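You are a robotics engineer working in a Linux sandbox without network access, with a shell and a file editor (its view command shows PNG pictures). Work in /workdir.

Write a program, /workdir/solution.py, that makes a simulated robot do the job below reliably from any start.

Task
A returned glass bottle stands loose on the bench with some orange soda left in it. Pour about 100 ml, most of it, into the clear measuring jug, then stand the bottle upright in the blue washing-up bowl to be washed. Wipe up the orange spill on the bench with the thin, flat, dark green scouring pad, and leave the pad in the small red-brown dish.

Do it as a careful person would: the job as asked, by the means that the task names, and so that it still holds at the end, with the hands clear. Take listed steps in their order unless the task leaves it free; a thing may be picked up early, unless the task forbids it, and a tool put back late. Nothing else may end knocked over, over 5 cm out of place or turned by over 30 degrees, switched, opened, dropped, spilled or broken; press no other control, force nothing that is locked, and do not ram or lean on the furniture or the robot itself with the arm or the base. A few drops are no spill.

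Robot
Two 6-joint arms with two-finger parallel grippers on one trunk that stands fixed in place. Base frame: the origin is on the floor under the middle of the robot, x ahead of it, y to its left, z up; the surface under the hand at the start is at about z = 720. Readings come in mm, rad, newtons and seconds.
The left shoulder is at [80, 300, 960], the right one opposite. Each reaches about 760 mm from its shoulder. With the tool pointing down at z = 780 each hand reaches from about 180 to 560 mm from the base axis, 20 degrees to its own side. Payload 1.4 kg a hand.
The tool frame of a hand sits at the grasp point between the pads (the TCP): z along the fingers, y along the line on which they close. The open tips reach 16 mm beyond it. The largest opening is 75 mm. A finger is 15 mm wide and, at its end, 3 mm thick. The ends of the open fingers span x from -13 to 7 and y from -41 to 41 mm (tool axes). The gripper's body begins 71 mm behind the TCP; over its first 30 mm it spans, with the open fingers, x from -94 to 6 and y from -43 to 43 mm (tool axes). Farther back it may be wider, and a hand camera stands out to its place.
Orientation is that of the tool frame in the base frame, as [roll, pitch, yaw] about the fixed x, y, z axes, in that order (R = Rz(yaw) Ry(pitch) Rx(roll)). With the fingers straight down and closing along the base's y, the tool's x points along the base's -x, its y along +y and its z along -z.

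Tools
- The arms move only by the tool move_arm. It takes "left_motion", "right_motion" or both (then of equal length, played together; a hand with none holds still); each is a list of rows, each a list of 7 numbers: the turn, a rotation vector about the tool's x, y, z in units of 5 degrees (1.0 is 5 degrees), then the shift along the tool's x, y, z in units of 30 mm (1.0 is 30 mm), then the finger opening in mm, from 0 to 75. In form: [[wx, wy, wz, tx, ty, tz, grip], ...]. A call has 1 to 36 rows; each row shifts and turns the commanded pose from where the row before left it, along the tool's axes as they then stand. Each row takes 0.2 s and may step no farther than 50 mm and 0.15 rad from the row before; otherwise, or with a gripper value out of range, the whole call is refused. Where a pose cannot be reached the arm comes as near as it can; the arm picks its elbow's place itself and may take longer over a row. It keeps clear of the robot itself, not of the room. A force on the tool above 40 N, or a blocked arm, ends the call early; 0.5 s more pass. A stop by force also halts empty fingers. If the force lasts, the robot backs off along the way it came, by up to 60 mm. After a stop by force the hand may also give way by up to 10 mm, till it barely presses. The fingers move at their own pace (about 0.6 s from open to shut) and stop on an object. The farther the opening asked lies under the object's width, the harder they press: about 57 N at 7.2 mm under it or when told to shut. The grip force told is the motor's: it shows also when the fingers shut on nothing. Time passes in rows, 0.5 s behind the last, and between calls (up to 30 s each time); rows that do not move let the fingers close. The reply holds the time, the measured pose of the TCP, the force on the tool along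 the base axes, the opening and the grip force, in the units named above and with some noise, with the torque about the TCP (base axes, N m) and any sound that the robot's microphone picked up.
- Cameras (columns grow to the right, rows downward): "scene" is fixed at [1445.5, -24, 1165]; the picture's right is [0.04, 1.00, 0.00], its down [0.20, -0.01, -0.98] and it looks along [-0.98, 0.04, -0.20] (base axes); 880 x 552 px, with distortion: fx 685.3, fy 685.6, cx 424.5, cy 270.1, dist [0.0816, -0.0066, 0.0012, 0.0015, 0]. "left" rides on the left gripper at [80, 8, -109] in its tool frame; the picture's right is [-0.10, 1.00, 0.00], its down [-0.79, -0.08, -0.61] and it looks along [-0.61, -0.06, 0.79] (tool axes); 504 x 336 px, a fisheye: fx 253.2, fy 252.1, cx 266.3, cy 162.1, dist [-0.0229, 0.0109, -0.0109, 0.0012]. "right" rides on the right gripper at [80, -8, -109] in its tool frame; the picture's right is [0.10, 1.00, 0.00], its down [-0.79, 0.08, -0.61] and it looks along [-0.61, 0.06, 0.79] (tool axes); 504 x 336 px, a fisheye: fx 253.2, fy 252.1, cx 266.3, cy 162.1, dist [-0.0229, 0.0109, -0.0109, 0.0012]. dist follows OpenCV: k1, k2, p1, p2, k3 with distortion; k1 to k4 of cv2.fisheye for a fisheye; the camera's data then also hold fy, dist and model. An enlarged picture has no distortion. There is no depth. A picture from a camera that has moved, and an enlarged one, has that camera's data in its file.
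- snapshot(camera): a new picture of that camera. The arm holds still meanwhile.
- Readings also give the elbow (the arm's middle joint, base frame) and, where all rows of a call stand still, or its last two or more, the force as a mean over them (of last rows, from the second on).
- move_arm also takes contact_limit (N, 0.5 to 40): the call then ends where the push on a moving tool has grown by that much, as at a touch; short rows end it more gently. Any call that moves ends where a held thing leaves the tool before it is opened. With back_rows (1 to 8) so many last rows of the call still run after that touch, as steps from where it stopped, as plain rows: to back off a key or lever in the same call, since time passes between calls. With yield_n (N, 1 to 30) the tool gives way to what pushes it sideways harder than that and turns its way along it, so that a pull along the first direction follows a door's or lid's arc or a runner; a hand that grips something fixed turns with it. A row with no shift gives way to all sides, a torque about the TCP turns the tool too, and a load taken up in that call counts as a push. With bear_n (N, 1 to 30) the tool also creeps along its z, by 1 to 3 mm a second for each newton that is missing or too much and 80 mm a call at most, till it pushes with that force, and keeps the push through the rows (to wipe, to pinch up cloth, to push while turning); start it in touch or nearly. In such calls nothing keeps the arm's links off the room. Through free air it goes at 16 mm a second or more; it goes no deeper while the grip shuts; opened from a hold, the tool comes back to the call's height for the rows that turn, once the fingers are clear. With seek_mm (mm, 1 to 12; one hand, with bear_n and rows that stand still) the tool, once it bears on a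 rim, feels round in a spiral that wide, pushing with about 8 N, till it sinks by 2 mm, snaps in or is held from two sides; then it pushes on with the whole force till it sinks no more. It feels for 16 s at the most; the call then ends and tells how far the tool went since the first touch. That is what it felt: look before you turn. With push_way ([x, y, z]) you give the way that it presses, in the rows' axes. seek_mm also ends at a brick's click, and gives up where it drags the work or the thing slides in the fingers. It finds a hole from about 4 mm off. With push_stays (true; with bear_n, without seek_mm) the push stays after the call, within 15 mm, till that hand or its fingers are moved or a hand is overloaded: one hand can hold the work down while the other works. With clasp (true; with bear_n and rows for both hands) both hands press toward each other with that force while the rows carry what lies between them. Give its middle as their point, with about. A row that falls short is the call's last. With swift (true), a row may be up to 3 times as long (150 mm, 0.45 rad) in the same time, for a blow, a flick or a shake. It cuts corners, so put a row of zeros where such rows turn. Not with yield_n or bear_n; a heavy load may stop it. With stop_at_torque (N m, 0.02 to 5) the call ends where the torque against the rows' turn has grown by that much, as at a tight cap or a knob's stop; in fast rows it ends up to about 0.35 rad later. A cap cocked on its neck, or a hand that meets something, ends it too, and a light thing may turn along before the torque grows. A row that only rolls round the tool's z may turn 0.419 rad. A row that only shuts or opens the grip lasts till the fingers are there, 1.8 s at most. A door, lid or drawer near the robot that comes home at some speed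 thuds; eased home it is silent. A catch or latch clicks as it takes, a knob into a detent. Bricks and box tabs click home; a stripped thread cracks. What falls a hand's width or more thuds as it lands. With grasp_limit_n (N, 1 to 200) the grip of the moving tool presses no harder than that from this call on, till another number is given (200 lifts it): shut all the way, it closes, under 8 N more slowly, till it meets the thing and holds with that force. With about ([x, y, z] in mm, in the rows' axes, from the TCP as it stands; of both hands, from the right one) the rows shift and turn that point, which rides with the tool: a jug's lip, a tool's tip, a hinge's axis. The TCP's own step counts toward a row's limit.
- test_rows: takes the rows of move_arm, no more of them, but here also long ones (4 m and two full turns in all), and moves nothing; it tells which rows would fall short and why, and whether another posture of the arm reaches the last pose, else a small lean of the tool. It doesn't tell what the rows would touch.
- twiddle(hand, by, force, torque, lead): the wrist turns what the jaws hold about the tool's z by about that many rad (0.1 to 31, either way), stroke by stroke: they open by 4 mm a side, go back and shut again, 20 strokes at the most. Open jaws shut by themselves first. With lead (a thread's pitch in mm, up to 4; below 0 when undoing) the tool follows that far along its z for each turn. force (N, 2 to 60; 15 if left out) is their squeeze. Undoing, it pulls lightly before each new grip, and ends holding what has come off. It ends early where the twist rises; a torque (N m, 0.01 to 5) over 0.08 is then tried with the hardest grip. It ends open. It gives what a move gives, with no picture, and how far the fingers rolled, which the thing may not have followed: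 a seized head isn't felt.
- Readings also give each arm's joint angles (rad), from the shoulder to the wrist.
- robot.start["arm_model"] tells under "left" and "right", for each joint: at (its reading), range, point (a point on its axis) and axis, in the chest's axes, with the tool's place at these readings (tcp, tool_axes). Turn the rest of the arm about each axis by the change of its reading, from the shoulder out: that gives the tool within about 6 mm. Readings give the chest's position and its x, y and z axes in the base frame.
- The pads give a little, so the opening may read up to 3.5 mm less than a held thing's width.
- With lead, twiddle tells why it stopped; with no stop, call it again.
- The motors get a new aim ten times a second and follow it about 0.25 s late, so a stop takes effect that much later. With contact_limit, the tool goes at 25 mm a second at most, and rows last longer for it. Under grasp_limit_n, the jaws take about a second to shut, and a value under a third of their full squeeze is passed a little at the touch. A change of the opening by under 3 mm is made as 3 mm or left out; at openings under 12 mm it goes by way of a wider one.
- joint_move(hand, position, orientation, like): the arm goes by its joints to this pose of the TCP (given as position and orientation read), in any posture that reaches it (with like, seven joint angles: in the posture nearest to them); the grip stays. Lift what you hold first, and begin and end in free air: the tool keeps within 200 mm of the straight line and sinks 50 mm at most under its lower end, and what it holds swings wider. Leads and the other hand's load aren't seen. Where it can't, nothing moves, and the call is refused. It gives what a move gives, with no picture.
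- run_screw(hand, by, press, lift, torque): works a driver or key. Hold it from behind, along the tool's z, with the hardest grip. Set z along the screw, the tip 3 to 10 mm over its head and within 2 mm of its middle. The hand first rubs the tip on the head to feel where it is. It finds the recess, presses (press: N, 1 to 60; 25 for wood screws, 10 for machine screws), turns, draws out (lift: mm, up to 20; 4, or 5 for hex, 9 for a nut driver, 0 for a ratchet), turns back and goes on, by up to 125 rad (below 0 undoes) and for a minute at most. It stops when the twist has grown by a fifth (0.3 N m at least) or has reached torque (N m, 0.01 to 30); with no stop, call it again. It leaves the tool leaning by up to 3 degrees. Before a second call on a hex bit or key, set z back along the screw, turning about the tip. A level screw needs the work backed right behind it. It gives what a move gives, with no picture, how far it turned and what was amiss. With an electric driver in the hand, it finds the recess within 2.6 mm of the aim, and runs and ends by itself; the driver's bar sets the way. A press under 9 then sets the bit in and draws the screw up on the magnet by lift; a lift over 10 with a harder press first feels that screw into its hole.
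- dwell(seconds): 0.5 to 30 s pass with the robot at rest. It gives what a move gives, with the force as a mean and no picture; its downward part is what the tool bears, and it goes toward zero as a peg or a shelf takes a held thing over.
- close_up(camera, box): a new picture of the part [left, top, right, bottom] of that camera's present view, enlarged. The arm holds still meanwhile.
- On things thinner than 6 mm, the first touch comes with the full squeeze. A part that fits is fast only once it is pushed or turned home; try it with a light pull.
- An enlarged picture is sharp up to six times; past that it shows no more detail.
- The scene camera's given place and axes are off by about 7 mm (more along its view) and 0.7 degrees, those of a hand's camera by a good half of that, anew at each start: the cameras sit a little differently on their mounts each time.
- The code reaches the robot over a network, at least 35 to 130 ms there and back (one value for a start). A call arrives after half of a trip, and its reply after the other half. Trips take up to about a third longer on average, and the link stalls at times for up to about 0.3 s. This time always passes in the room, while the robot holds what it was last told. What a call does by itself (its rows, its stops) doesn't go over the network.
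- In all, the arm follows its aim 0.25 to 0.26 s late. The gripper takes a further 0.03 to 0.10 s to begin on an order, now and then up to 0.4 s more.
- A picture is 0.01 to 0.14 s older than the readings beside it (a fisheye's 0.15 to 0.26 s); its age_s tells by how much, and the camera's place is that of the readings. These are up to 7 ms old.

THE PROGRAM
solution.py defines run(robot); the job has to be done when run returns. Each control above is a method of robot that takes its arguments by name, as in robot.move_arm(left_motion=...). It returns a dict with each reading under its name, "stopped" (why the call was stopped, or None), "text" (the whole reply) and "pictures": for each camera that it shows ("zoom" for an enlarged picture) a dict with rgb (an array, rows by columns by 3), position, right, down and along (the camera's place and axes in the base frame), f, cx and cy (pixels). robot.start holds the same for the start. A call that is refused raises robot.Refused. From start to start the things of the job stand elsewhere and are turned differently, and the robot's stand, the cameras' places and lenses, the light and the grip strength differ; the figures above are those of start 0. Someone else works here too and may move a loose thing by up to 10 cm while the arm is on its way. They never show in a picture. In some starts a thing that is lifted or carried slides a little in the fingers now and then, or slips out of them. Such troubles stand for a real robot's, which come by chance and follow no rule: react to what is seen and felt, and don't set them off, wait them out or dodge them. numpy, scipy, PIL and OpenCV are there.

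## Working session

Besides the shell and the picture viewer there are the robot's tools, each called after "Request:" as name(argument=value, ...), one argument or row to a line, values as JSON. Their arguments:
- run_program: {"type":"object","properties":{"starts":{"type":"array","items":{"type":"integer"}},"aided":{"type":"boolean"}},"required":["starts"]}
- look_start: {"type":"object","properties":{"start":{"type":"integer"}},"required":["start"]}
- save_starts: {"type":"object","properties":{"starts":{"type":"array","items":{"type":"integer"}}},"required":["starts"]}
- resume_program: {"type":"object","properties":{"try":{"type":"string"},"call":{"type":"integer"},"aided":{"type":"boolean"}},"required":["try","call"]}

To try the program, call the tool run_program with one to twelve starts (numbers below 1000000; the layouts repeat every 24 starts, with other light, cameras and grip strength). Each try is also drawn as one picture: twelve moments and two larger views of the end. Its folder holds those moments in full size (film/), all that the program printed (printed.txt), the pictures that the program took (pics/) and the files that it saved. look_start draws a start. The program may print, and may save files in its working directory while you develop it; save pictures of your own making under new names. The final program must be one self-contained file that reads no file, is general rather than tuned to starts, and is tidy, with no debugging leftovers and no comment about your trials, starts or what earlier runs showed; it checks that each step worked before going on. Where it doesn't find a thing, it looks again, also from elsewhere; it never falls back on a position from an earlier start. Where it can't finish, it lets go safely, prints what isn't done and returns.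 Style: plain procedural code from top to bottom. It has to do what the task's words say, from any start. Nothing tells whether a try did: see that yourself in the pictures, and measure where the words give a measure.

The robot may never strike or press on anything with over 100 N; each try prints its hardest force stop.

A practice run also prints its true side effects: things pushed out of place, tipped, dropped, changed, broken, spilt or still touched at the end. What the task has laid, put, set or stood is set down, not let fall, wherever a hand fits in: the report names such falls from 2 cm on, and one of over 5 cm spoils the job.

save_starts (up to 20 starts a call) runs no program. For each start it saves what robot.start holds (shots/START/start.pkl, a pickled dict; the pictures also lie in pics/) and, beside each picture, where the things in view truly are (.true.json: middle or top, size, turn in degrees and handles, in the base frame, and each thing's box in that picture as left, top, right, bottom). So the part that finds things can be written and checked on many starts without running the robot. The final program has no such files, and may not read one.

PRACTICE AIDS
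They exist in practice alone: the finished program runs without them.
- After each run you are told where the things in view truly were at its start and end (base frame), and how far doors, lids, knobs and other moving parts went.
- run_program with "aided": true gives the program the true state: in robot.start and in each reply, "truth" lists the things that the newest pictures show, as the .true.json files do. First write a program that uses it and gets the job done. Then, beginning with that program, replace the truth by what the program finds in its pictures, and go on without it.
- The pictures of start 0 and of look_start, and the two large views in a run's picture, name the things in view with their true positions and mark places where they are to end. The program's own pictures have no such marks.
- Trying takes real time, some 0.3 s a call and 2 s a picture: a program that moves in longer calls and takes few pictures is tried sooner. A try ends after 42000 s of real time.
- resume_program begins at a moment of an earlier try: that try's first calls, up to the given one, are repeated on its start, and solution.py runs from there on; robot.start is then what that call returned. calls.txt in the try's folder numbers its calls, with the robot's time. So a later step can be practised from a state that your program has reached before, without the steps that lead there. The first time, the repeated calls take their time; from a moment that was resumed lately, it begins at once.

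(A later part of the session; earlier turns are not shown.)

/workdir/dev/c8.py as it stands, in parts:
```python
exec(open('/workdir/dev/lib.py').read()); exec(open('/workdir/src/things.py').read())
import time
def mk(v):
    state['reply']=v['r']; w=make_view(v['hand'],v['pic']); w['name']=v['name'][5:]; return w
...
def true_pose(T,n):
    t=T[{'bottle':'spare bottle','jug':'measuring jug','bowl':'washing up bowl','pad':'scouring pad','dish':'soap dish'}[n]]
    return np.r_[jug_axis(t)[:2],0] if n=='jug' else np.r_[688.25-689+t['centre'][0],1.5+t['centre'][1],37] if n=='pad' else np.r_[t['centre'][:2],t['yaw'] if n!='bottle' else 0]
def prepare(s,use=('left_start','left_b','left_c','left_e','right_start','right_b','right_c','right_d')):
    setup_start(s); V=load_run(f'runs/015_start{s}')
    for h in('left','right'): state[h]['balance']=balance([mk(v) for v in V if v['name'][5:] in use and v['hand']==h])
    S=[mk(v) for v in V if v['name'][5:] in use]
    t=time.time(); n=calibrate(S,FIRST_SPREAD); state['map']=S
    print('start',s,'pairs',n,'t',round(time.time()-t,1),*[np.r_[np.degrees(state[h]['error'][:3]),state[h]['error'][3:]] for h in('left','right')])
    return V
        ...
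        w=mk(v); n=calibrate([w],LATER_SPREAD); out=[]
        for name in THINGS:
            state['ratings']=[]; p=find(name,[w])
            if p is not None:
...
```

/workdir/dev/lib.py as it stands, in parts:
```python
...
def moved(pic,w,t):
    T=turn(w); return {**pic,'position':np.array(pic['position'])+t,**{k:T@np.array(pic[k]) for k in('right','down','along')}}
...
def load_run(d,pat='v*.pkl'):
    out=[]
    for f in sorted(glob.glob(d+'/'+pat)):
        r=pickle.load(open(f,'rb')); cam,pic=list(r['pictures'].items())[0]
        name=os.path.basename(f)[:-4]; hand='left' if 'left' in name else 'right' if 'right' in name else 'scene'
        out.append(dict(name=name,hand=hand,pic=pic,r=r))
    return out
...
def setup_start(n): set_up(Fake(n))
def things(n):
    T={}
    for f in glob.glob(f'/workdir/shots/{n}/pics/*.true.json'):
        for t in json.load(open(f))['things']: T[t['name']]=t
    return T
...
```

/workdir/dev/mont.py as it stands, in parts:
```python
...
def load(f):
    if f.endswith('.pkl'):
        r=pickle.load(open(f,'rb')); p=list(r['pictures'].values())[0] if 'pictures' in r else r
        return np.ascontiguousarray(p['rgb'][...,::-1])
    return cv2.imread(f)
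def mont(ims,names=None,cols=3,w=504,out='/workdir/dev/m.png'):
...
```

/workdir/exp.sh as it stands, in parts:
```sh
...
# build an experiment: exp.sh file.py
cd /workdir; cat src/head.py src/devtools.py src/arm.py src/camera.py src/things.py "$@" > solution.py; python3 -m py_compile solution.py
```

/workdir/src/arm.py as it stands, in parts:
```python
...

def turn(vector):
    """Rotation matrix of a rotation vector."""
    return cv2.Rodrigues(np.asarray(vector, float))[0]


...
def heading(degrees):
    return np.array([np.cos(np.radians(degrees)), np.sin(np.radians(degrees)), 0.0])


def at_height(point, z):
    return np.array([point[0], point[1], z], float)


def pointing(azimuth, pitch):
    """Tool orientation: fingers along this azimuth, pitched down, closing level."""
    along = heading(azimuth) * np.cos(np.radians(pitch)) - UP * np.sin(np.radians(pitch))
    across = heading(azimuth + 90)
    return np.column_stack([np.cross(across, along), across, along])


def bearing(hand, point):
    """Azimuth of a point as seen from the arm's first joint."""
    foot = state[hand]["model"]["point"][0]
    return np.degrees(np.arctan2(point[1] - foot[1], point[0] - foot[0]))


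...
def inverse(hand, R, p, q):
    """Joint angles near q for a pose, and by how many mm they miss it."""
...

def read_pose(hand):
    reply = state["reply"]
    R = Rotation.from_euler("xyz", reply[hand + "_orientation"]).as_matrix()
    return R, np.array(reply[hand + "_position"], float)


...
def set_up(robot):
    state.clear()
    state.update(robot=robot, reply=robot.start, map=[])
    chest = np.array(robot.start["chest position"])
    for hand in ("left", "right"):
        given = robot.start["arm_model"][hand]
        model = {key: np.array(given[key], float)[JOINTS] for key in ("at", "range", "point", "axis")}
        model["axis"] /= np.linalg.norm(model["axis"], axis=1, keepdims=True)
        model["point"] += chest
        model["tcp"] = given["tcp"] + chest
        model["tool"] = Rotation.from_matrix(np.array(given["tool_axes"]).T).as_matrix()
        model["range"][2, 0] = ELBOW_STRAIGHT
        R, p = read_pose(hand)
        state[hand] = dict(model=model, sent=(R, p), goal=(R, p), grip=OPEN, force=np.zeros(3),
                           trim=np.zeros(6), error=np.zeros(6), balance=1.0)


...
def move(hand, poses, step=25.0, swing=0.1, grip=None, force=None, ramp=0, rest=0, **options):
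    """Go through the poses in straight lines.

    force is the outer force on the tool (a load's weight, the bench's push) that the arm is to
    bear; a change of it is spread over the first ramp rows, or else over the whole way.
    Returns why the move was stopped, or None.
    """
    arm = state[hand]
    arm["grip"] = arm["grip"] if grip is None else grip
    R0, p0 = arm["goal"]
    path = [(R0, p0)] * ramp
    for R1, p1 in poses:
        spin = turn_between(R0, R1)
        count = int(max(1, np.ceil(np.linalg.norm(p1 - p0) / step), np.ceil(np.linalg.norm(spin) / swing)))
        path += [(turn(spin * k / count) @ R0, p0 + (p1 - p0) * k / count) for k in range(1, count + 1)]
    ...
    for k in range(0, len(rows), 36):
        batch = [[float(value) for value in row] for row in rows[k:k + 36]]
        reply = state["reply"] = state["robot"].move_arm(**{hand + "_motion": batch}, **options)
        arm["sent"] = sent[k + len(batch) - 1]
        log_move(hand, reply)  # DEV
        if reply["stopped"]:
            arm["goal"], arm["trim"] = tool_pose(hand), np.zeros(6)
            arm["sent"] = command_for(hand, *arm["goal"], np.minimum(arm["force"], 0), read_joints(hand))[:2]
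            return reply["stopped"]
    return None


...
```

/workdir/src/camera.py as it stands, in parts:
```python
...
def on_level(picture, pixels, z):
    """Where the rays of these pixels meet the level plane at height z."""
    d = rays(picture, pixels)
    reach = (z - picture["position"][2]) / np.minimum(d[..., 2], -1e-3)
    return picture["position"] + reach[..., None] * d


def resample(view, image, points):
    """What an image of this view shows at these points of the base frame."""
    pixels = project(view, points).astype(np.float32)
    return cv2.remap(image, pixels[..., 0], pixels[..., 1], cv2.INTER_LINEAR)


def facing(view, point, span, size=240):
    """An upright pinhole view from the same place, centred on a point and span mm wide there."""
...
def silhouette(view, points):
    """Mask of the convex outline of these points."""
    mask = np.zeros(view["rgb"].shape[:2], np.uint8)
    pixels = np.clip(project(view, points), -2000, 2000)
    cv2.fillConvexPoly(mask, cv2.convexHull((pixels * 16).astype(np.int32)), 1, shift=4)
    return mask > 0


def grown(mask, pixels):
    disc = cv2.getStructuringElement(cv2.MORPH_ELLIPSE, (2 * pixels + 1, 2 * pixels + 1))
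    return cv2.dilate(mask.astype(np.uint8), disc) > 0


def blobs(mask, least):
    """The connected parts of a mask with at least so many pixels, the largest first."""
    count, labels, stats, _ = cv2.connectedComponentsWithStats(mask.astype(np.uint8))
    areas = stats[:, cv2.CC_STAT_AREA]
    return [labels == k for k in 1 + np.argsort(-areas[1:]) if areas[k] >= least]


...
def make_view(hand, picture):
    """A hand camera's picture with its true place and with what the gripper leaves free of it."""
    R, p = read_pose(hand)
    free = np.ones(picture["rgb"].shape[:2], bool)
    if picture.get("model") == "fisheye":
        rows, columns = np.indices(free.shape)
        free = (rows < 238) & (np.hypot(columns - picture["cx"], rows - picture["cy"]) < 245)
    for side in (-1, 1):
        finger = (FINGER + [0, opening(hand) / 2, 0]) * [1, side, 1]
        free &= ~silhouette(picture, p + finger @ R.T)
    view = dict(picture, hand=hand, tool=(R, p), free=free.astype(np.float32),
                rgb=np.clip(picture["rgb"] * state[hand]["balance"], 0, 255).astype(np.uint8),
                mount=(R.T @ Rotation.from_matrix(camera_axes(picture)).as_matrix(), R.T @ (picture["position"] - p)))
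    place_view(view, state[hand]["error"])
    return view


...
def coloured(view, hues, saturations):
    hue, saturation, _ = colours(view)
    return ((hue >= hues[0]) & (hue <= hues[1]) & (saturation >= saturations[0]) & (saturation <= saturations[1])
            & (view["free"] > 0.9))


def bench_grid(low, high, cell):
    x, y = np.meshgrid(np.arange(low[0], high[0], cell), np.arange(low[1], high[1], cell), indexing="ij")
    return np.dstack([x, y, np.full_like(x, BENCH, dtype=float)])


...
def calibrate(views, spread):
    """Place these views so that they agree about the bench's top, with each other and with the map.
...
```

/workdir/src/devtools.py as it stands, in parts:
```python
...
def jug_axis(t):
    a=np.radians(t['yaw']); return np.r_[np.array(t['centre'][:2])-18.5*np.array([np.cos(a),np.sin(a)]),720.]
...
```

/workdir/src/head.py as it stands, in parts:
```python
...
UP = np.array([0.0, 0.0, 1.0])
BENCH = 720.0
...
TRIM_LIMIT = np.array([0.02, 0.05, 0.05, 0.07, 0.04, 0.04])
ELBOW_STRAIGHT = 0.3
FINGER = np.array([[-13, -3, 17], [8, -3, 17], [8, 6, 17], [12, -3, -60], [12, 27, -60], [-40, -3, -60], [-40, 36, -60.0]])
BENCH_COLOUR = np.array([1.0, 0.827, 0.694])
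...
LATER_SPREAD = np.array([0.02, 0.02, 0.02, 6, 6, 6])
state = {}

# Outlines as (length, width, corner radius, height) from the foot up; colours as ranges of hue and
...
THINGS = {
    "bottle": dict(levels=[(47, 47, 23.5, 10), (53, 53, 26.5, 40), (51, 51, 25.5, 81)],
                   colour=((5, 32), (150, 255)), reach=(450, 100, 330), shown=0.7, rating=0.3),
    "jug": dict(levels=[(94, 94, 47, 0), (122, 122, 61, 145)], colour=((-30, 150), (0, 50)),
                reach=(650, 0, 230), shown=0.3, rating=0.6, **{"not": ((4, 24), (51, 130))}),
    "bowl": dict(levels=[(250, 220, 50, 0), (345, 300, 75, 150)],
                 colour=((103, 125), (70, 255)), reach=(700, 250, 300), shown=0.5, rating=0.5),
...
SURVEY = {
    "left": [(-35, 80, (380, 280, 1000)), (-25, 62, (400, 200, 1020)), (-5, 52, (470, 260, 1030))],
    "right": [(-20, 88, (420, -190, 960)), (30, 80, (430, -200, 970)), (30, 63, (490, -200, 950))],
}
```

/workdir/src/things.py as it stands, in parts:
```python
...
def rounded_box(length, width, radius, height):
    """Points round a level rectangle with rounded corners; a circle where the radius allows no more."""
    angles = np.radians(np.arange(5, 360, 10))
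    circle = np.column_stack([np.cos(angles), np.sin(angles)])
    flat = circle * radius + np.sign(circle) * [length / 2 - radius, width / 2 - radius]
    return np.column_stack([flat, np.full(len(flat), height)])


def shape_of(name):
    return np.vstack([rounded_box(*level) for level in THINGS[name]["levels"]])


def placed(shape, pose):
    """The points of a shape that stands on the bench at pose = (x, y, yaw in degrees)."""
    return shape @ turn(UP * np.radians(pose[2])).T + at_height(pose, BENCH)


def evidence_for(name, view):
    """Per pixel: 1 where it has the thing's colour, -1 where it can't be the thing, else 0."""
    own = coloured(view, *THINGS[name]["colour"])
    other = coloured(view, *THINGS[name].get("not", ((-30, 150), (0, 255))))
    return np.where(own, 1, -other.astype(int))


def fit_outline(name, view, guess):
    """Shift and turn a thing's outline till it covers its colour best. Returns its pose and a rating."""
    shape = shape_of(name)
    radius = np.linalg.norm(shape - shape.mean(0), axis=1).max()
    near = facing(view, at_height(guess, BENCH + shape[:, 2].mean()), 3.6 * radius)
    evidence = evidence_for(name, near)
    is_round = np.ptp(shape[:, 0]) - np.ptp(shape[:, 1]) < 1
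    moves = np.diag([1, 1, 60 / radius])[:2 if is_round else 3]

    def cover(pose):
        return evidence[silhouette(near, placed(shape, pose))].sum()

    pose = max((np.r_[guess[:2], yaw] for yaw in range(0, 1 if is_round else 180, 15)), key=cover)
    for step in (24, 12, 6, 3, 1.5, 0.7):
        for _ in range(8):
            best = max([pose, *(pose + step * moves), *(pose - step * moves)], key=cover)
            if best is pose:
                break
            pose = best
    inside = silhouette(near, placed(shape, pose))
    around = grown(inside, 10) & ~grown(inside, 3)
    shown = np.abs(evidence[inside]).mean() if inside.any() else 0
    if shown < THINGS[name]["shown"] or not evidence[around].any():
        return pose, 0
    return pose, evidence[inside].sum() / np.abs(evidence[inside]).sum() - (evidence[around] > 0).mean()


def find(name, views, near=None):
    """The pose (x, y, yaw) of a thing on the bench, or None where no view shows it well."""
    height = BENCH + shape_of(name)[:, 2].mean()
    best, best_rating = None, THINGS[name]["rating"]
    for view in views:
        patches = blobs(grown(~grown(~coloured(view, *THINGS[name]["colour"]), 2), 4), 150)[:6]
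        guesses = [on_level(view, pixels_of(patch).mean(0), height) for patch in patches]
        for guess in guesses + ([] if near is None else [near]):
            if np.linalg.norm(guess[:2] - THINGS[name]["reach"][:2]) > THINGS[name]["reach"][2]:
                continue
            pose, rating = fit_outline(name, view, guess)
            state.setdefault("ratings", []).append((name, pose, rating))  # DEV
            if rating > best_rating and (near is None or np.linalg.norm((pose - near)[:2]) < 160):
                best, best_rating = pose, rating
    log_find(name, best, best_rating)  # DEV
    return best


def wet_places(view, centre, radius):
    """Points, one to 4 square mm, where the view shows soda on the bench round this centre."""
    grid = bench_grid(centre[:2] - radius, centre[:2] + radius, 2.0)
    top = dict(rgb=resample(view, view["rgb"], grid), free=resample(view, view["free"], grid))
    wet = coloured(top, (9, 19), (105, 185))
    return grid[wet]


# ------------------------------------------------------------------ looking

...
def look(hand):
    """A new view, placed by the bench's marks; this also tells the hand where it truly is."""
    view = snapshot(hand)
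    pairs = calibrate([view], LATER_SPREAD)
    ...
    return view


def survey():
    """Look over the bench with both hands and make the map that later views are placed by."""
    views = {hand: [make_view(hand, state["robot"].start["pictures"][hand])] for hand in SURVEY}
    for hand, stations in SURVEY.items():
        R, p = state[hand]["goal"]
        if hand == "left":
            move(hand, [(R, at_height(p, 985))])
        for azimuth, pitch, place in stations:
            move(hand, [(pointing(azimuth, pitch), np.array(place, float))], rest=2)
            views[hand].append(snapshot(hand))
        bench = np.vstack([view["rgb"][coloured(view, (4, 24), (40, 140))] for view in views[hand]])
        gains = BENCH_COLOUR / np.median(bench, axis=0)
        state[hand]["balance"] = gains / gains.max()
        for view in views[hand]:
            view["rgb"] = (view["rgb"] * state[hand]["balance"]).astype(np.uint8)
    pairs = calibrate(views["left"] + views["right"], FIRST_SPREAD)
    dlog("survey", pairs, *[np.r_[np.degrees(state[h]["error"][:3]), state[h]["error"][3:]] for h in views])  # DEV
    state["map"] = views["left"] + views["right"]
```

View /workdir/dev/m.png

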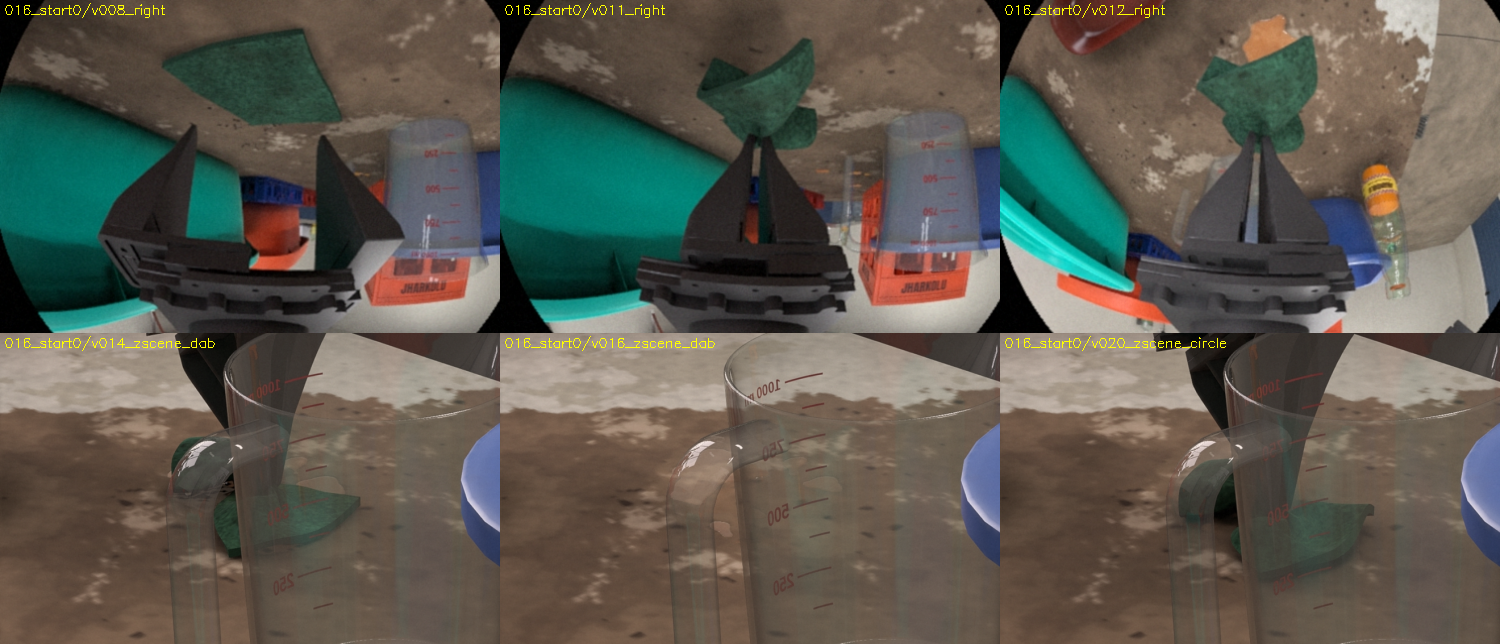

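```bash
cd /workdir
cat runs/*/dev.txt 2>/dev/null | grep -o "\[['\"].*['\"]\]" | sed -E 's/[0-9.]+/N/g' | sort | uniq -c | sort -rn | cut -c1-420 | head -20; python3 - <<'E'
import pickle
r=pickle.load(open('/workdir/runs/016_start0/v021_right.pkl','rb'))
print([k for k in r]); 
for t in r.get('truth',[]): print(t)
E
```

```text
     43 ['stops so far: N']
     11 ['stops so far: N', 'stopped in row N (left hand): the arm was blocked; the commanded pose is now the measured one']
      1 ['stops so far: N', 'stopped in row N (right hand): the arm was blocked (hand on something outside); the commanded pose is now the measured one']
['stopped', 'text', 'time', 'left_position', 'left_orientation', 'left_ft_force', 'left_mean force', 'left_moment', 'left_grip_width', 'left_finger_force', 'left_joint angles', 'left_elbow', 'right_position', 'right_orientation', 'right_ft_force', 'right_mean force', 'right_moment', 'right_grip_width', 'right_finger_force', 'right_joint angles', 'right_elbow', "right joints allow a turn about the tool's z of", 'chest position', 'chest axes', 'truth', 'pictures', 'taken', 'errors', 'balance']
{'name': 'spare bottle', 'centre': [519.0, 163.0, 834.0], 'size': [59.0, 56.0, 228.0], 'yaw': -36.0, 'tilt': 0, 'foot_top_z': [720.0, 948.0]}
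{'name': 'measuring jug', 'centre': [675.0, -39.0, 792.0], 'size': [173.0, 120.0, 145.0], 'yaw': -45.0, 'tilt': 0, 'foot_top_z': [720.0, 865.0], 'handles': [[732.0, -95.0, 800.0]]}
{'name': 'washing up bowl', 'centre': [771.0, 205.0, 795.0], 'size': [360.0, 320.0, 150.0], 'yaw': -45.0, 'tilt': 0, 'foot_top_z': [720.0, 870.0]}
{'name': 'scouring pad', 'centre': [427.0, -102.0, 847.0], 'corners': [[471.0, -101.0, 812.0], [437.0, -57.0, 838.0], [383.0, -108.0, 831.0], [418.0, -142.0, 850.0]], 'top_z': 874.0, 'own_corners': [[424.0, -61.0, 822.0], [383.0, -108.0, 831.0], [412.0, -133.0, 831.0], [471.0, -101.0, 812.0]], 'lies_open': 0.43}
{'name': 'soap dish', 'centre': [460.0, -299.0, 735.0], 'size': [168.0, 96.0, 30.0], 'yaw': 141.0, 'tilt': 0, 'foot_top_z': [720.0, 750.0]}
{'name': 'clean bottle', 'centre': [353.0, -490.0, 842.0], 'size': [59.0, 56.0, 228.0], 'yaw': 83.0, 'tilt': 0, 'foot_top_z': [728.0, 956.0]}
{'name': 'marble opener', 'centre': [223.0, -463.0, 729.0], 'size': [19.0, 19.0, 78.0], 'yaw': -176.0, 'tilt': 90, 'foot_top_z': [716.0, 741.0]}
{'name': 'clean bottle', 'centre': [290.0, -524.0, 842.0], 'size': [59.0, 56.0, 228.0], 'yaw': -36.0, 'tilt': 0, 'foot_top_z': [728.0, 956.0]}
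```

```bash
cd /workdir; python3 - <<'E'
import re
s=open('src/arm.py').read()
s=s.replace('''def read_pose(hand):''','''def in_reach(hand, pose):
    q, miss = inverse(hand, *pose, state[hand]["model"]["at"])
    return miss < 2 and q[2] > ELBOW_BENT


def aim(hand, point, pitch, back, height):
    """The pose that heads for a place on the bench, from so far back and so high above it."""
    azimuth = bearing(hand, point)
    return pointing(azimuth, pitch), at_height(point, BENCH + height) - back * heading(azimuth)


def first_in_reach(hand, poses):
    for pose in poses:
        if in_reach(hand, pose):
            return pose
    raise RuntimeError(f"the {hand} hand can't reach far enough")


def read_pose(hand):''')
s=s.replace('''def turn(vector):''','''def require(condition, trouble):
    if not condition:
        raise RuntimeError(trouble)


def turn(vector):''',1)
s=s.replace('''def pointing(azimuth, pitch):''','''def apart(first, second):
    """Level distance between two places."""
    return np.hypot(first[0] - second[0], first[1] - second[1])


def pointing(azimuth, pitch):''',1)
s=s.replace('''    Returns why the move was stopped, or None.
''','')
s=s.replace('''            return reply["stopped"]
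    return None
''','''            raise RuntimeError(f"the {hand} arm stopped: {reply['stopped']}")
''')
s=s.replace('''state.update(robot=robot, reply=robot.start, map=[])''','''state.update(robot=robot, reply=robot.start, map=[], places={})''')
s=s.replace('''trim=np.zeros(6), error=np.zeros(6), balance=1.0)''','''trim=np.zeros(6), error=np.zeros(6), balance=1.0, holds=None)''')
s+='''

def withdraw(hand, back=70):
    """Draw the hand back along its fingers, then up to the height at which it travels."""
    R, p = state[hand]["goal"]
    p = p - back * R[:, 2]
    move(hand, [(R, p), (R, at_height(p, max(p[2], TRAVEL_HEIGHT[hand])))], step=18)
'''
open('src/arm.py','w').write(s)
s=open('src/head.py').read()
s=s.replace('''ELBOW_STRAIGHT = 0.3
''','''ELBOW_STRAIGHT, ELBOW_BENT = 0.3, 0.55
TRAVEL_HEIGHT = {"left": 1000.0, "right": 900.0}
''')
s=s.replace('''levels=[(250, 220, 50, 0), (345, 300, 75, 150)]''','''levels=[(285, 235, 45, 0), (360, 320, 85, 142), (354, 314, 82, 150)]''')
open('src/head.py','w').write(s)
E
python3 dev/c8.py 0 8 23 2>&1 | grep -E "start |bowl" | sed -E 's/(bottle|jug|pad|dish) [^|]*\|?//g'
```

```text
start 0 pairs 28 t 3.3 [ 1.1  1.9  0.4  1.9  4.7 -6. ] [-1.3  3.1 -0.2 -3.1  1.2 -3.6]
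  left_start  8 
  right_start 8  
  left_c      8   bowl 23,-16,6d r0.78 | 
  left_d      8 bowl 18,-16,2d r0.87 | 
  left_e      8 bowl 10,-4,2d r0.84 |  
  left_f      8   bowl 22,-12,5d r0.71 |  
  left_g      8  bowl 47,-6,13d r0.67 | 
  left_h      7  bowl 77,13,-12d r0.72 | 
start 8 pairs 26 t 2.3 [ 0.6  0.6 -0.1 -0.1  2.5  6.5] [ -2.    6.   -0.5  -4.7   0.4 -18.4]
  left_start  8 
  right_start 8 
  left_c      8  bowl 20,-11,5d r0.81 |  
  left_d      7  bowl 19,-10,3d r0.84 | 
  left_e      7  bowl 10,-7,7d r0.88 |  
  left_f      8   bowl 31,9,-90d r0.74 |  
  left_g      8  bowl 25,19,78d r0.85 |  
  left_h      8  bowl 55,-1,0d r0.84 | 
start 23 pairs 28 t 2.7 [ 1.2  2.3 -0.7  2.4  6.6 -4.9] [-3.2  2.3 -1.1 -2.6 -1.  -7.1]
  left_start  8 
  right_start 8  
  left_c      8   bowl 20,-10,2d r0.85 | 
  left_d      7   bowl 16,-7,0d r0.89
  left_e      8  bowl 17,-10,3d r0.81
  left_f      8  bowl 3,5,6d r0.90 |  
  left_g      8   bowl -30,27,3d r0.96 |  
```

```bash
cd /workdir; cat > dev/c17.py <<'E'
exec(open('/workdir/dev/c8.py').read().split("if __name__")[0])
ims=[];names=[]
name=sys.argv[1]
for s in map(int,sys.argv[3:]):
    V=prepare(s); T=things(s); tp=true_pose(T,name)
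    for v in V:
        if v['name'][5:] not in sys.argv[2].split(','): continue
        w=mk(v); calibrate([w],LATER_SPREAD); p=find(name,[w])
        shape=shape_of(name); radius = np.linalg.norm(shape - shape.mean(0), axis=1).max()
        near=facing(w,at_height(tp,720+shape[:,2].mean()),3.6*radius); ev=evidence_for(name,near)
        im=near['rgb'][...,::-1].copy(); e=np.dstack([(ev+1)*127]*3).astype(np.uint8)
        for pose,c in((tp,(0,255,0)),(p,(0,0,255))):
            if pose is None: continue
            cs,_=cv2.findContours(silhouette(near,placed(shape,pose)).astype(np.uint8),0,1); cv2.drawContours(e,cs,-1,c,1)
        ims+=[im,e]; names+=[f"{s} {w['name']}",'' if p is None else str(p-tp)]
mont(ims,names,6,260)
E
python3 dev/c17.py bowl left_d,left_e,left_g 0 8 23 >/dev/null
```

```text
(no output)
```

View /workdir/dev/m.png

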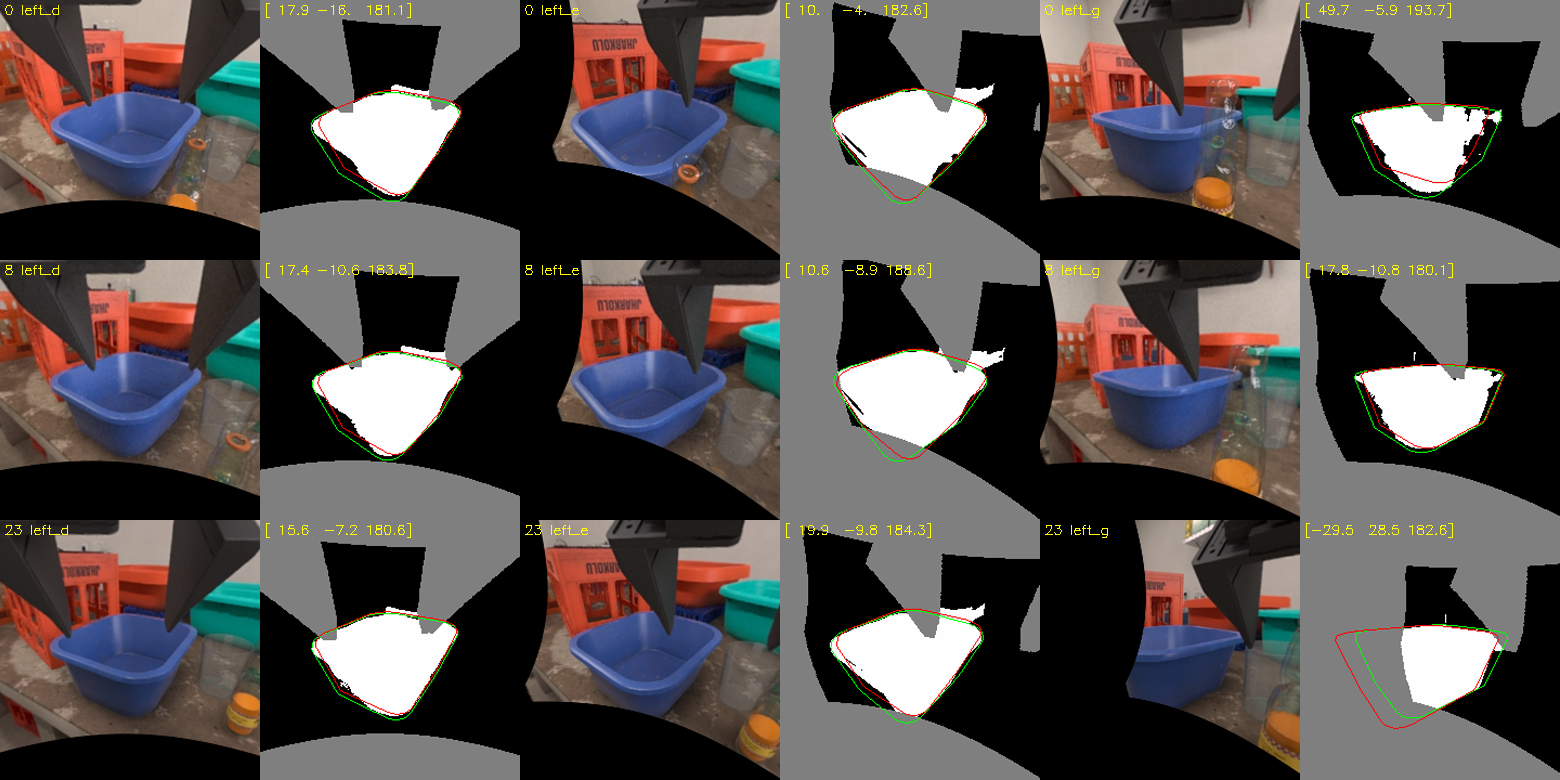

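```bash
cd /workdir; python3 - <<'E'
s=open('src/things.py').read()
s=s.replace('''def shape_of(name):
    return np.vstack([rounded_box(*level) for level in THINGS[name]["levels"]])


def placed(shape, pose):
    """The points of a shape that stands on the bench at pose = (x, y, yaw in degrees)."""
    return shape @ turn(UP * np.radians(pose[2])).T + at_height(pose, BENCH)
''','''def shape_of(name):
    return np.array([rounded_box(*level) for level in THINGS[name]["levels"]])


def placed(shape, pose):
    """The points of a shape that stands on the bench at pose = (x, y, yaw in degrees)."""
    return shape @ turn(UP * np.radians(pose[2])).T + at_height(pose, BENCH)


def outline(view, shape, pose):
    """Mask of a shape that stands at this pose."""
    rings = placed(shape, pose)
    return np.any([silhouette(view, np.vstack(pair)) for pair in zip(rings, rings[1:])], axis=0)
''')
s=s.replace('''    radius = np.linalg.norm(shape - shape.mean(0), axis=1).max()
    near = facing(view, at_height(guess, BENCH + shape[:, 2].mean()), 3.6 * radius)''','''    middle = shape[..., 2].max() / 2
    radius = np.linalg.norm(shape - middle * UP, axis=2).max()
    near = facing(view, at_height(guess, BENCH + middle), 3.6 * radius)''')
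s=s.replace("np.ptp(shape[:, 0]) - np.ptp(shape[:, 1]) < 1","np.ptp(shape[..., 0]) - np.ptp(shape[..., 1]) < 1")
s=s.replace("silhouette(near, placed(shape, pose))","outline(near, shape, pose)")
s=s.replace("height = BENCH + shape_of(name)[:, 2].mean()","height = BENCH + shape_of(name)[..., 2].max() / 2")
open('src/things.py','w').write(s)
s=open('src/head.py').read()
s=s.replace('''levels=[(285, 235, 45, 0), (360, 320, 85, 142), (354, 314, 82, 150)],
                 colour=((103, 125), (70, 255))''','''levels=[(275, 228, 45, 0), (333, 292, 72, 138), (360, 320, 85, 138), (354, 314, 82, 150)],
                 colour=((103, 132), (45, 255))''')
open('src/head.py','w').write(s)
s=open('dev/c17.py').read()
s=s.replace("radius = np.linalg.norm(shape - shape.mean(0), axis=1).max()","mid=shape[...,2].max()/2; radius=np.linalg.norm(shape-mid*UP,axis=2).max()").replace("720+shape[:,2].mean()","720+mid").replace("silhouette(near,placed(shape,pose))","outline(near,shape,pose)")
open('dev/c17.py','w').write(s)
E
time python3 dev/c8.py 0 8 23 1 2>&1 | grep -E "start |bowl" | sed -E 's/(bottle|jug|pad|dish) [^|]*\|?//g' | grep -v _start
```

```text
start 0 pairs 28 t 3.4 [ 1.1  1.9  0.4  1.9  4.7 -6. ] [-1.3  3.1 -0.2 -3.1  1.2 -3.6]
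  left_c      8   bowl 8,-8,5d r0.87 | 
  left_d      8 bowl 2,-10,2d r0.92 | 
  left_e      8 bowl -1,-5,2d r0.89 |  
  left_f      8   bowl 4,-7,4d r0.82 |  
  left_g      8  bowl 8,-8,3d r0.84 | 
  left_h      7  bowl 18,24,78d r0.78 | 
  right_f     8   bowl -1,49,40d r0.51
start 8 pairs 26 t 3.8 [ 0.6  0.6 -0.1 -0.1  2.5  6.5] [ -2.    6.   -0.5  -4.7   0.4 -18.4]
  left_c      8  bowl 5,-4,3d r0.90 |  
  left_d      7  bowl 3,-4,2d r0.90 | 
  left_e      7  bowl -0,-2,5d r0.93 |  
  left_f      8   bowl 3,-5,3d r0.90 |  
  left_g      8  bowl 5,-2,-0d r0.92 |  
  left_h      8  bowl 11,-2,1d r0.92 | 
  right_e     7  bowl -154,124,37d r0.62 | 
  right_f     8   bowl 4,18,2d r0.73
start 23 pairs 28 t 2.8 [ 1.2  2.3 -0.7  2.4  6.6 -4.9] [-3.2  2.3 -1.1 -2.6 -1.  -7.1]
  left_c      8   bowl 3,-2,2d r0.90 | 
  left_d      7   bowl 3,-4,1d r0.94
  left_e      8  bowl 2,-5,4d r0.87
  left_f      8  bowl -4,3,3d r0.93 |  
  left_g      8   bowl -15,9,4d r0.95 |  
  left_h      6   bowl 18,-6,8d r0.92
start 1 pairs 26 t 5.2 [ 2.9 -1.4  0.4 -0.8  3.9  0.6] [ 1.1  3.9  3.9  0.7 -1.7 -5.7]
  left_b      8   bowl 3,25,84d r0.84 | 
  left_c      8  bowl 4,27,87d r0.87 | 
  left_d      7  bowl 7,-1,5d r0.85 | 
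  left_e      7  bowl 43,-33,21d r0.88 | 
  left_f      8  bowl 10,-2,5d r0.85 |  
  left_g      8  bowl 6,26,82d r0.82 | 
  left_h      6   bowl 19,8,1d r0.84 | 
  right_e     7  bowl -55,61,6d r0.66 | 
  right_f     7   bowl 9,12,59d r0.74 | 
real	0m56.950s
user	0m46.679s
sys	0m3.049s
```

```bash
cd /workdir; python3 - <<'E'
s=open('src/things.py').read()
a=s.index('    moves = np.diag([1, 1, 60 / radius])'); b=s.index('    inside = outline(near')
s=s[:a]+'''    moves = np.array([near["right"], np.cross(UP, near["right"]), UP * 60 / radius])[:2 if is_round else 3]

    def cover(pose):
        return evidence[outline(near, shape, pose)].sum()

    def climb(pose, steps):
        for step in steps:
            for _ in range(8):
                best = max([pose, *(pose + step * moves), *(pose - step * moves)], key=cover)
                if best is pose:
                    break
                pose = best
        return pose

    rough = [climb(at_height(guess, yaw), (24, 12, 6)) for yaw in range(0, 1 if is_round else 180, 45)]
    pose = climb(max(rough, key=cover), (6, 3, 1.5, 0.7))
'''+s[b:]
open('src/things.py','w').write(s)
E
time python3 dev/c8.py 0 1 3 14 2>&1 | cut -c1-150 | grep -vE "(left_[ai]|right_[ai]|_start) "
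```

```text
start 0 pairs 28 t 2.7 [ 1.1  1.9  0.4  1.9  4.7 -6. ] [-1.3  3.1 -0.2 -3.1  1.2 -3.6]
  left_b      8 bottle 1,-4 r0.91
  left_c      8 bottle 1,-3 r0.83 | jug 13,-11 r0.64 | bowl 5,-8,3d r0.86 | dish 4,-5,-0d r0.75
  left_d      8 bowl 3,-7,-0d r0.91 | pad 6,-6,-2d r0.84
  left_e      8 bowl -1,-5,2d r0.89 | pad 6,-6,-1d r0.87 | dish 4,-5,1d r0.78
  left_f      8 bottle 2,-4 r0.78 | jug 13,-11 r0.70 | bowl 8,-9,4d r0.84 | pad 6,-8,-0d r0.83 | dish 4,-4,-0d r0.73
  left_g      8 jug 11,-11 r0.88 | bowl 7,-7,2d r0.83 | pad 7,-9,-1d r0.82
  left_h      7 bottle 0,-4 r0.55 | jug 14,-12 r0.92 | bowl 15,-3,6d r0.79 | pad 12,-14,-2d r0.73
  right_b     8 jug 8,-4 r0.83 | dish 3,-3,-0d r0.90
  right_c     8 bottle 0,-4 r0.61 | jug 7,-3 r0.91 | pad 4,-4,1d r0.95
  right_d     8 bottle 0,-4 r0.49 | jug 7,-4 r0.93 | pad 4,-6,-1d r0.94
  right_e     8 bottle -2,3 r0.44 | jug 7,-2 r0.94 | pad 5,-4,0d r0.97
  right_f     8 bottle -0,-5 r0.53 | jug 7,-3 r0.96 | bowl 0,46,39d r0.51
  right_g     8 bottle 3,6 r0.36 | jug 11,1 r0.97 | pad 6,-3,1d r0.94
  right_h     8 jug 9,-4 r0.86 | dish 4,-3,-0d r0.90
start 1 pairs 26 t 2.6 [ 2.9 -1.4  0.4 -0.8  3.9  0.6] [ 1.1  3.9  3.9  0.7 -1.7 -5.7]
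  left_b      8 bottle 4,3 r0.82 | jug 12,2 r0.66 | bowl 2,-1,0d r0.96 | pad 9,0,-1d r0.82
  left_c      8 jug 13,2 r0.86 | bowl 5,0,2d r0.92 | pad 10,0,1d r0.84
  left_d      7 jug 11,3 r0.80 | bowl 7,-1,5d r0.85 | pad 11,1,0d r0.84
  left_e      7 jug 11,3 r0.74 | bowl 45,-31,21d r0.88 | pad 9,2,-0d r0.89
  left_f      8 jug 13,2 r0.83 | bowl 8,1,4d r0.83 | pad 9,1,-1d r0.82 | dish 76,-331,57d r0.62
  left_g      8 jug 12,5 r0.81 | bowl 11,6,0d r0.82 | pad 10,0,-3d r0.78
  left_h      6 bottle 5,2 r0.51 | jug 9,6 r0.75 | bowl 20,6,4d r0.84 | pad 14,-5,1d r0.61
  right_b     8 pad 9,4,2d r0.94 | dish 8,1,1d r0.69
  right_c     8 bottle 1,3 r0.47 | pad 8,4,1d r0.95
  right_d     7 pad 7,2,-0d r0.96
  right_e     7 jug 9,5 r0.98 | bowl -61,68,7d r0.65 | pad 8,2,-1d r0.96
  right_f     7 bottle 1,5 r0.47 | jug 8,2 r0.89 | bowl 1,31,22d r0.84 | pad 8,3,2d r0.98
  right_g     7 jug 10,2 r0.95 | pad 9,4,1d r0.93
  right_h     8 bottle 2,4 r0.51 | pad 10,3,2d r0.94 | dish 8,1,0d r0.90
start 3 pairs 27 t 2.4 [-0.1  1.4  1.9 -4.9 -1.8 -0.2] [ 0.8  2.  -0.3  1.6 -0.2 -3.7]
  left_b      7 bottle 1,-4 r0.92 | jug -6,-12 r0.94
  left_c      8 bottle 2,-3 r0.82 | jug -5,-11 r0.90 | bowl 7,-22,-0d r0.89 | dish -12,-8,-7d r0.71
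  left_d      5 jug -6,-10 r0.82 | bowl 4,-20,-2d r0.92
  left_e      7 jug -6,-9 r0.73 | bowl 4,-20,2d r0.91 | dish -10,-7,-4d r0.80
  left_f      8 bottle 3,-2 r0.81 | jug -3,-9 r0.69 | bowl 6,-22,1d r0.93 | dish -12,-8,-4d r0.61
  left_g      7 jug -4,-7 r0.72 | bowl 6,-20,-4d r0.88 | dish -11,-11,-5d r0.50
  left_h      6 bottle 1,-3 r0.58 | bowl 13,-19,0d r0.93
  right_b     8 jug -3,-4 r0.93 | dish -13,-6,-0d r0.86
  right_c     8 bottle 1,-2 r0.67 | jug -5,-6 r0.90 | pad -7,-13,-2d r0.96
  right_d     8 jug -5,-5 r0.89 | pad -7,-14,-3d r0.96
  right_e     4 jug -5,-3 r0.94 | pad -7,-13,-1d r0.99
  right_f     8 bottle 0,-2 r0.60 | jug -3,-5 r0.97 | bowl 171,106,-18d r0.61 | pad -7,-13,1d r0.98
  right_g     7 bottle -0,12 r0.53 | jug -1,-3 r0.95 | pad -6,-13,-2d r0.93
  right_h     8 bottle 1,-1 r0.65 | jug -3,-5 r0.95
start 14 pairs 26 t 2.9 [-1.8  0.4 -0.6 -1.  -0.9  1.6] [ 0.6  3.4 -3.8 -3.8 -0.7 -5.8]
  left_b      7 bottle 4,-4 r0.86 | dish 3,-2,-2d r0.87
  left_c      8 bottle 4,-4 r0.80 | bowl 9,-16,1d r0.88 | dish 1,-1,-3d r0.67
  left_d      7 bottle 5,-4 r0.83 | bowl 7,-15,0d r0.91 | pad -0,-12,-0d r0.65
  left_e      6 bowl 2,-11,1d r0.89 | pad 0,-9,-0d r0.71
  left_f      8 bottle 4,-3 r0.75 | bowl 7,-17,2d r0.84 | pad 1,-8,-0d r0.76 | dish -9,-1,8d r0.70
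  left_g      6 bowl 8,11,81d r0.91 | pad 2,-10,-2d r0.74
  left_h      6 bottle -4,-2 r0.59 | jug 2,-10 r0.69 | bowl 17,10,77d r0.88 | pad 5,-12,-5d r0.68
  right_b     8 jug -1,-9 r0.91 | dish -1,-0,-1d r0.71
  right_c     8 bottle 3,-2 r0.49 | jug -2,-7 r0.93 | pad -1,-5,-0d r0.94
  right_d     8 bottle 3,-3 r0.46 | jug -2,-10 r0.91 | pad -1,-5,-1d r0.95
  right_e     6 bottle 2,3 r0.41 | jug -4,-5 r0.94 | pad -0,-5,-0d r0.96
  right_f     8 bottle 3,-3 r0.50 | jug -1,-7 r0.92 | bowl 16,24,30d r0.70
  right_g     8 jug 3,-3 r0.98 | pad -0,-5,-1d r0.93
  right_h     8 dish -3,0,1d r0.89
real	0m54.053s
user	0m47.966s
sys	0m2.657s
```

```bash
cd /workdir; python3 - <<'E'
s=open('src/arm.py').read()
s=s.replace('''def aim(hand, point, pitch, back, height):
    """The pose that heads for a place on the bench, from so far back and so high above it."""
    azimuth = bearing(hand, point)
''','''def aim(hand, point, pitch, back, height, azimuth=None):
    """The pose that heads for a place on the bench, from so far back and so high above it."""
    azimuth = bearing(hand, point) if azimuth is None else azimuth
''')
s=s.replace("balance=1.0, holds=None)","balance=1.0, load=None)")
open('src/arm.py','w').write(s)

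s=open('src/camera.py').read()
s=s.replace('''        free &= ~silhouette(picture, p + finger @ R.T)
''','''        free &= ~silhouette(picture, p + finger @ R.T)
    if state[hand]["load"] is not None:
        free &= ~silhouette(picture, p + state[hand]["load"] @ R.T)
''')
open('src/camera.py','w').write(s)

s=open('src/things.py').read()
a=s.index('def wet_places'); b=s.index('# ------------------------------------------------------------------ looking')
s=s[:a]+'''def wet_cells(view, grid):
    """Per cell of a bench grid: 1 where the view shows soda, -1 where it shows something else, else 0."""
    free = view["free"].copy()
    for name in ("jug", "dish"):
        if state["places"].get(name) is not None:
            free[grown(outline(view, shape_of(name), state["places"][name]), 3)] = 0
    top = dict(rgb=resample(view, view["rgb"], grid), free=resample(view, free, grid))
    return np.where(coloured(top, *SODA_ON_BENCH), 1, -(top["free"] > 0.9).astype(int))


def find_spill(views):
    """Points of the largest patch of bench that most of these views show wet, or None."""
    grid = bench_grid((250, -400), (760, 200), CELL)
    cells = np.array([wet_cells(view, grid) for view in views])
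    patches = blobs(grown(((cells > 0).sum(0) >= 2) & (cells.sum(0) >= 0), 2), 200)
    return grid[~grown(~patches[0], 2)] if patches else None


def soda_left(view, spill):
    """Points in and round the spill that this view shows wet, and the share of them that it shows at all."""
    grid = bench_grid(spill.min(0) - 40, spill.max(0) + 40, CELL)
    cells = wet_cells(view, grid)
    near = cdist(grid.reshape(-1, 3), spill[::5]).min(1).reshape(cells.shape) < 35
    patches = blobs((cells > 0) & near, 8)
    return grid[np.any(patches, axis=0)] if patches else np.empty((0, 3)), (cells[near] != 0).mean()


def soda_in_jug(view, jug):
    """Millilitres in the jug, by the height of the orange band on its near wall."""
    foot, row = at_height(jug, BENCH), 0.25
    offset = view["position"] - foot
    round_wall = [heading(np.degrees(np.arctan2(offset[1], offset[0])) + angle) for angle in range(-34, 35, 2)]
    wall = foot + JUG_RADIUS * np.array(round_wall) + np.arange(-8, 110, row)[:, None, None] * UP
    strip = dict(rgb=resample(view, view["rgb"], wall), free=resample(view, view["free"], wall))
    orange = ~grown(~coloured(strip, *SODA_IN_JUG)[:100], 2)
    floors = orange.argmax(0) - 2
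    columns = np.flatnonzero(orange.any(0) & (np.abs(floors - np.median(floors)) < 10))
    if len(columns) < 20:
        return 0.0
    shades = cv2.cvtColor(strip["rgb"], cv2.COLOR_RGB2LAB).astype(float)
    profile = np.median([shades[floors[k] + 3:floors[k] + 360, k] for k in columns], axis=0)

    # Upward from the floor come the band, the soda's surface and the empty wall, each of one shade.
    sums = np.cumsum(profile, axis=0)
    band, slack = np.meshgrid(np.arange(1, 110), np.arange(-14, 15))
    chord = 1.9 * JUG_RADIUS
    slope = (offset[2] - JUG_FLOOR - band * row) / (apart(offset, (0, 0)) - JUG_RADIUS + chord)
    surface = band + np.maximum(slack + (chord * slope / row).astype(int), 1)
    edges = [0 * band, band, surface, 0 * band + int(np.median(surface)) + 80]
    edges = [np.minimum(edge, len(sums) - 4 + k) for k, edge in enumerate(edges)]
    fit = sum(((sums[high] - sums[low]) ** 2).sum(-1) / (high - low) for low, high in zip(edges, edges[1:]))
    return np.pi * JUG_RADIUS ** 2 * (band.flat[fit.argmax()] + 3.5) * row / 1000


'''+s[b:]
s=s.replace('''    state["map"] = views["left"] + views["right"]
''','''    state["map"] = views["left"] + views["right"]
    for name, hand in SEEKER.items():
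        state["places"][name] = find(name, views[hand])
    state["places"]["spill"] = find_spill(state["map"])


def place_of(name):
    """Where a thing was last seen. One that was missed is looked for from all round."""
    if state["places"][name] is not None:
        return state["places"][name]
    hand, views = SEEKER[name], []
    withdraw(hand)
    for azimuth, pitch, place in SURVEY[hand] + MORE_STATIONS[hand]:
        move(hand, [(pointing(azimuth, pitch), np.array(place, float))], rest=2)
        views.append(look(hand))
        state["places"][name] = find_spill(views) if name == "spill" else find(name, views[-1:])
        if state["places"][name] is not None:
            return state["places"][name]
    raise RuntimeError(f"the {name} is nowhere to be seen")


def still_there(name, view, within):
    """Find a thing anew. Returns whether it is so near to where it was last seen."""
    before = state["places"][name]
    now = state["places"][name] = find(name, [view], before)
    return now is not None and apart(now, before) < within


def close_in(name, stations):
    """Near a thing station by station, with a look at each; begin anew where it has been moved."""
    hand = SEEKER[name]
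    for _ in range(5):
        passed = []
        for pitch, back, height, *azimuth in stations:
            pose = first_in_reach(hand, [aim(hand, place_of(name), pitch + more, back, height + 3 * max(more, 0), *azimuth)
                                         for more in (0, 4, -4, 8, -8, 12, -12, 16)])
            move(hand, [pose], rest=2)
            if not still_there(name, look(hand), 20):
                move(hand, passed[::-1])
                break
            passed.append(pose)
        else:
            return place_of(name)
    raise RuntimeError(f"the {name} can't be made out from near")
''')
open('src/things.py','w').write(s)

s=open('src/head.py').read()
s=s.replace('''state = {}
''','''CELL = 2.0
SODA_ON_BENCH = ((9, 19), (105, 185))
SODA_IN_JUG = ((5, 22), (110, 255))
JUG_RADIUS, JUG_FLOOR = 50.0, 5.0
BOTTLE_HEIGHT, BOTTLE_RADIUS = 228.0, 29.5
BOWL_RIM, BOWL_FLOOR = 150.0, 4.0
WANTED_ML = 100.0
state = {}
''')
s=s.replace("(47, 47, 23.5, 10), (53, 53, 26.5, 40), (51, 51, 25.5, 81)","(47, 47, 23.5, 10), (50, 50, 25, 31), (58, 58, 29, 32), (58, 58, 29, 68)")
s+='''MORE_STATIONS = {
    "left": [(-40, 88, (300, 220, 1000)), (-50, 60, (430, 130, 1030)), (10, 75, (400, 320, 1010))],
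    "right": [(-50, 70, (470, -150, 990)), (50, 88, (340, -200, 980)), (0, 60, (520, -220, 940))],
}
SEEKER = {"bottle": "left", "bowl": "left", "jug": "right", "dish": "right", "pad": "right", "spill": "right"}
'''
open('src/head.py','w').write(s)
s=open('src/things.py').read()
s=s.replace('''    for name, hand in SEEKER.items():
        state["places"][name] = find(name, views[hand])''','''    for name in THINGS:
        state["places"][name] = find(name, views[SEEKER[name]])''')
open('src/things.py','w').write(s)
E
cat > dev/c18.py <<'E'
exec(open('/workdir/dev/c8.py').read().split("if __name__")[0])
# level on run 013 zooms (camera not calibrated there: shift the jug onto the picture's foot)
setup_start(21); V=[v for v in load_run('runs/013_start21') if 'zright' in v['name']]
for v in V:
    w=mk(v); k=w['rgb'].shape[0]/380
    front=on_level(w,np.array([171,206])*k,720.); d=at_height(front-w['position'],0); 
    true=jug_axis(things(21)['measuring jug']); dist=apart(true,w['position'])
    # turn the camera so that the true foot lands on the seen one
    want=at_height(w['position']+d/np.linalg.norm(d)*(dist-50),720)-w['position']; T=turn(np.cross((front-w['position'])/np.linalg.norm(front-w['position']),want/np.linalg.norm(want)))
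    for a in('right','down','along'): w[a]=T@w[a]
    jug=w['position']+d/np.linalg.norm(d)*dist
    t=time.time(); print(v['name'][12:],round(soda_in_jug(w,jug),1),round(time.time()-t,3),end=' | ')
E
python3 dev/c18.py; echo; python3 dev/c8.py 0 3 14 2>&1 | grep -o "^.*bottle [^|]*" | awk '{printf "%s %s %s; ",$1,$4,$5}'
```

```text
before 0.0 0.005 | 81 0.0 0.002 | 82 0.0 0.002 | 83 0.0 0.002 | 84 0.0 0.003 | 85 0.0 0.002 | 86 0.0 0.002 | 87 0.0 0.001 | 88 0.0 0.001 | 89 0.0 0.001 | 90 0.0 0.001 | 91 38.3 0.091 | 92 48.1 0.002 | 93 63.8 0.002 | 94 73.6 0.002 | 95 81.5 0.002 | 96 101.1 0.002 | 97 101.1 0.002 | 98 101.1 0.002 | 99 101.1 0.003 | after 103.1 0.003 | 
right_start 0,-3 r0.39; left_b 7,-9 r0.71; left_c 7,-5 r0.64; left_f 9,-5 r0.74; left_g 20,-11 r0.73; left_h 24,-14 r0.36; right_a 6,9 r0.36; left_start 4,-10 r0.50; left_a 4,-9 r0.74; left_b 5,-11 r0.76; left_c 5,-8 r0.72; left_f 11,-7 r0.77; left_g 17,-13 r0.69; left_i 6,-6 r0.33; right_a 3,11 r0.42; right_c 2,8 r0.33; right_h 2,9 r0.33; right_start 4,-2 r0.35; left_b 13,-12 r0.64; left_c 15,-9 r0.57; left_d 13,-10 r0.76; left_f 13,-6 r0.70; left_g 23,-10 r0.71; left_h 18,-9 r0.42; right_c 4,-1 r0.35; right_i 4,-1 r0.35; 
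```

```bash
cd /workdir; python3 - <<'E'
s=open('src/things.py').read()
s=s.replace('''    own = coloured(view, *THINGS[name]["colour"])
''','''    gaps = THINGS[name].get("gaps", 0)
    own = ~grown(~grown(coloured(view, *THINGS[name]["colour"]), gaps), gaps)
''')
open('src/things.py','w').write(s)
s=open('src/head.py').read()
s=s.replace("(47, 47, 23.5, 10), (50, 50, 25, 31), (58, 58, 29, 32), (58, 58, 29, 68)],","(47, 47, 23.5, 10), (51, 51, 25.5, 34), (57, 57, 28.5, 38), (57, 57, 28.5, 56)], gaps=8,")
open('src/head.py','w').write(s)
E
python3 dev/c17.py bottle left_b,left_f,left_h 0 3 14 >/dev/null
```

```text
(no output)
```

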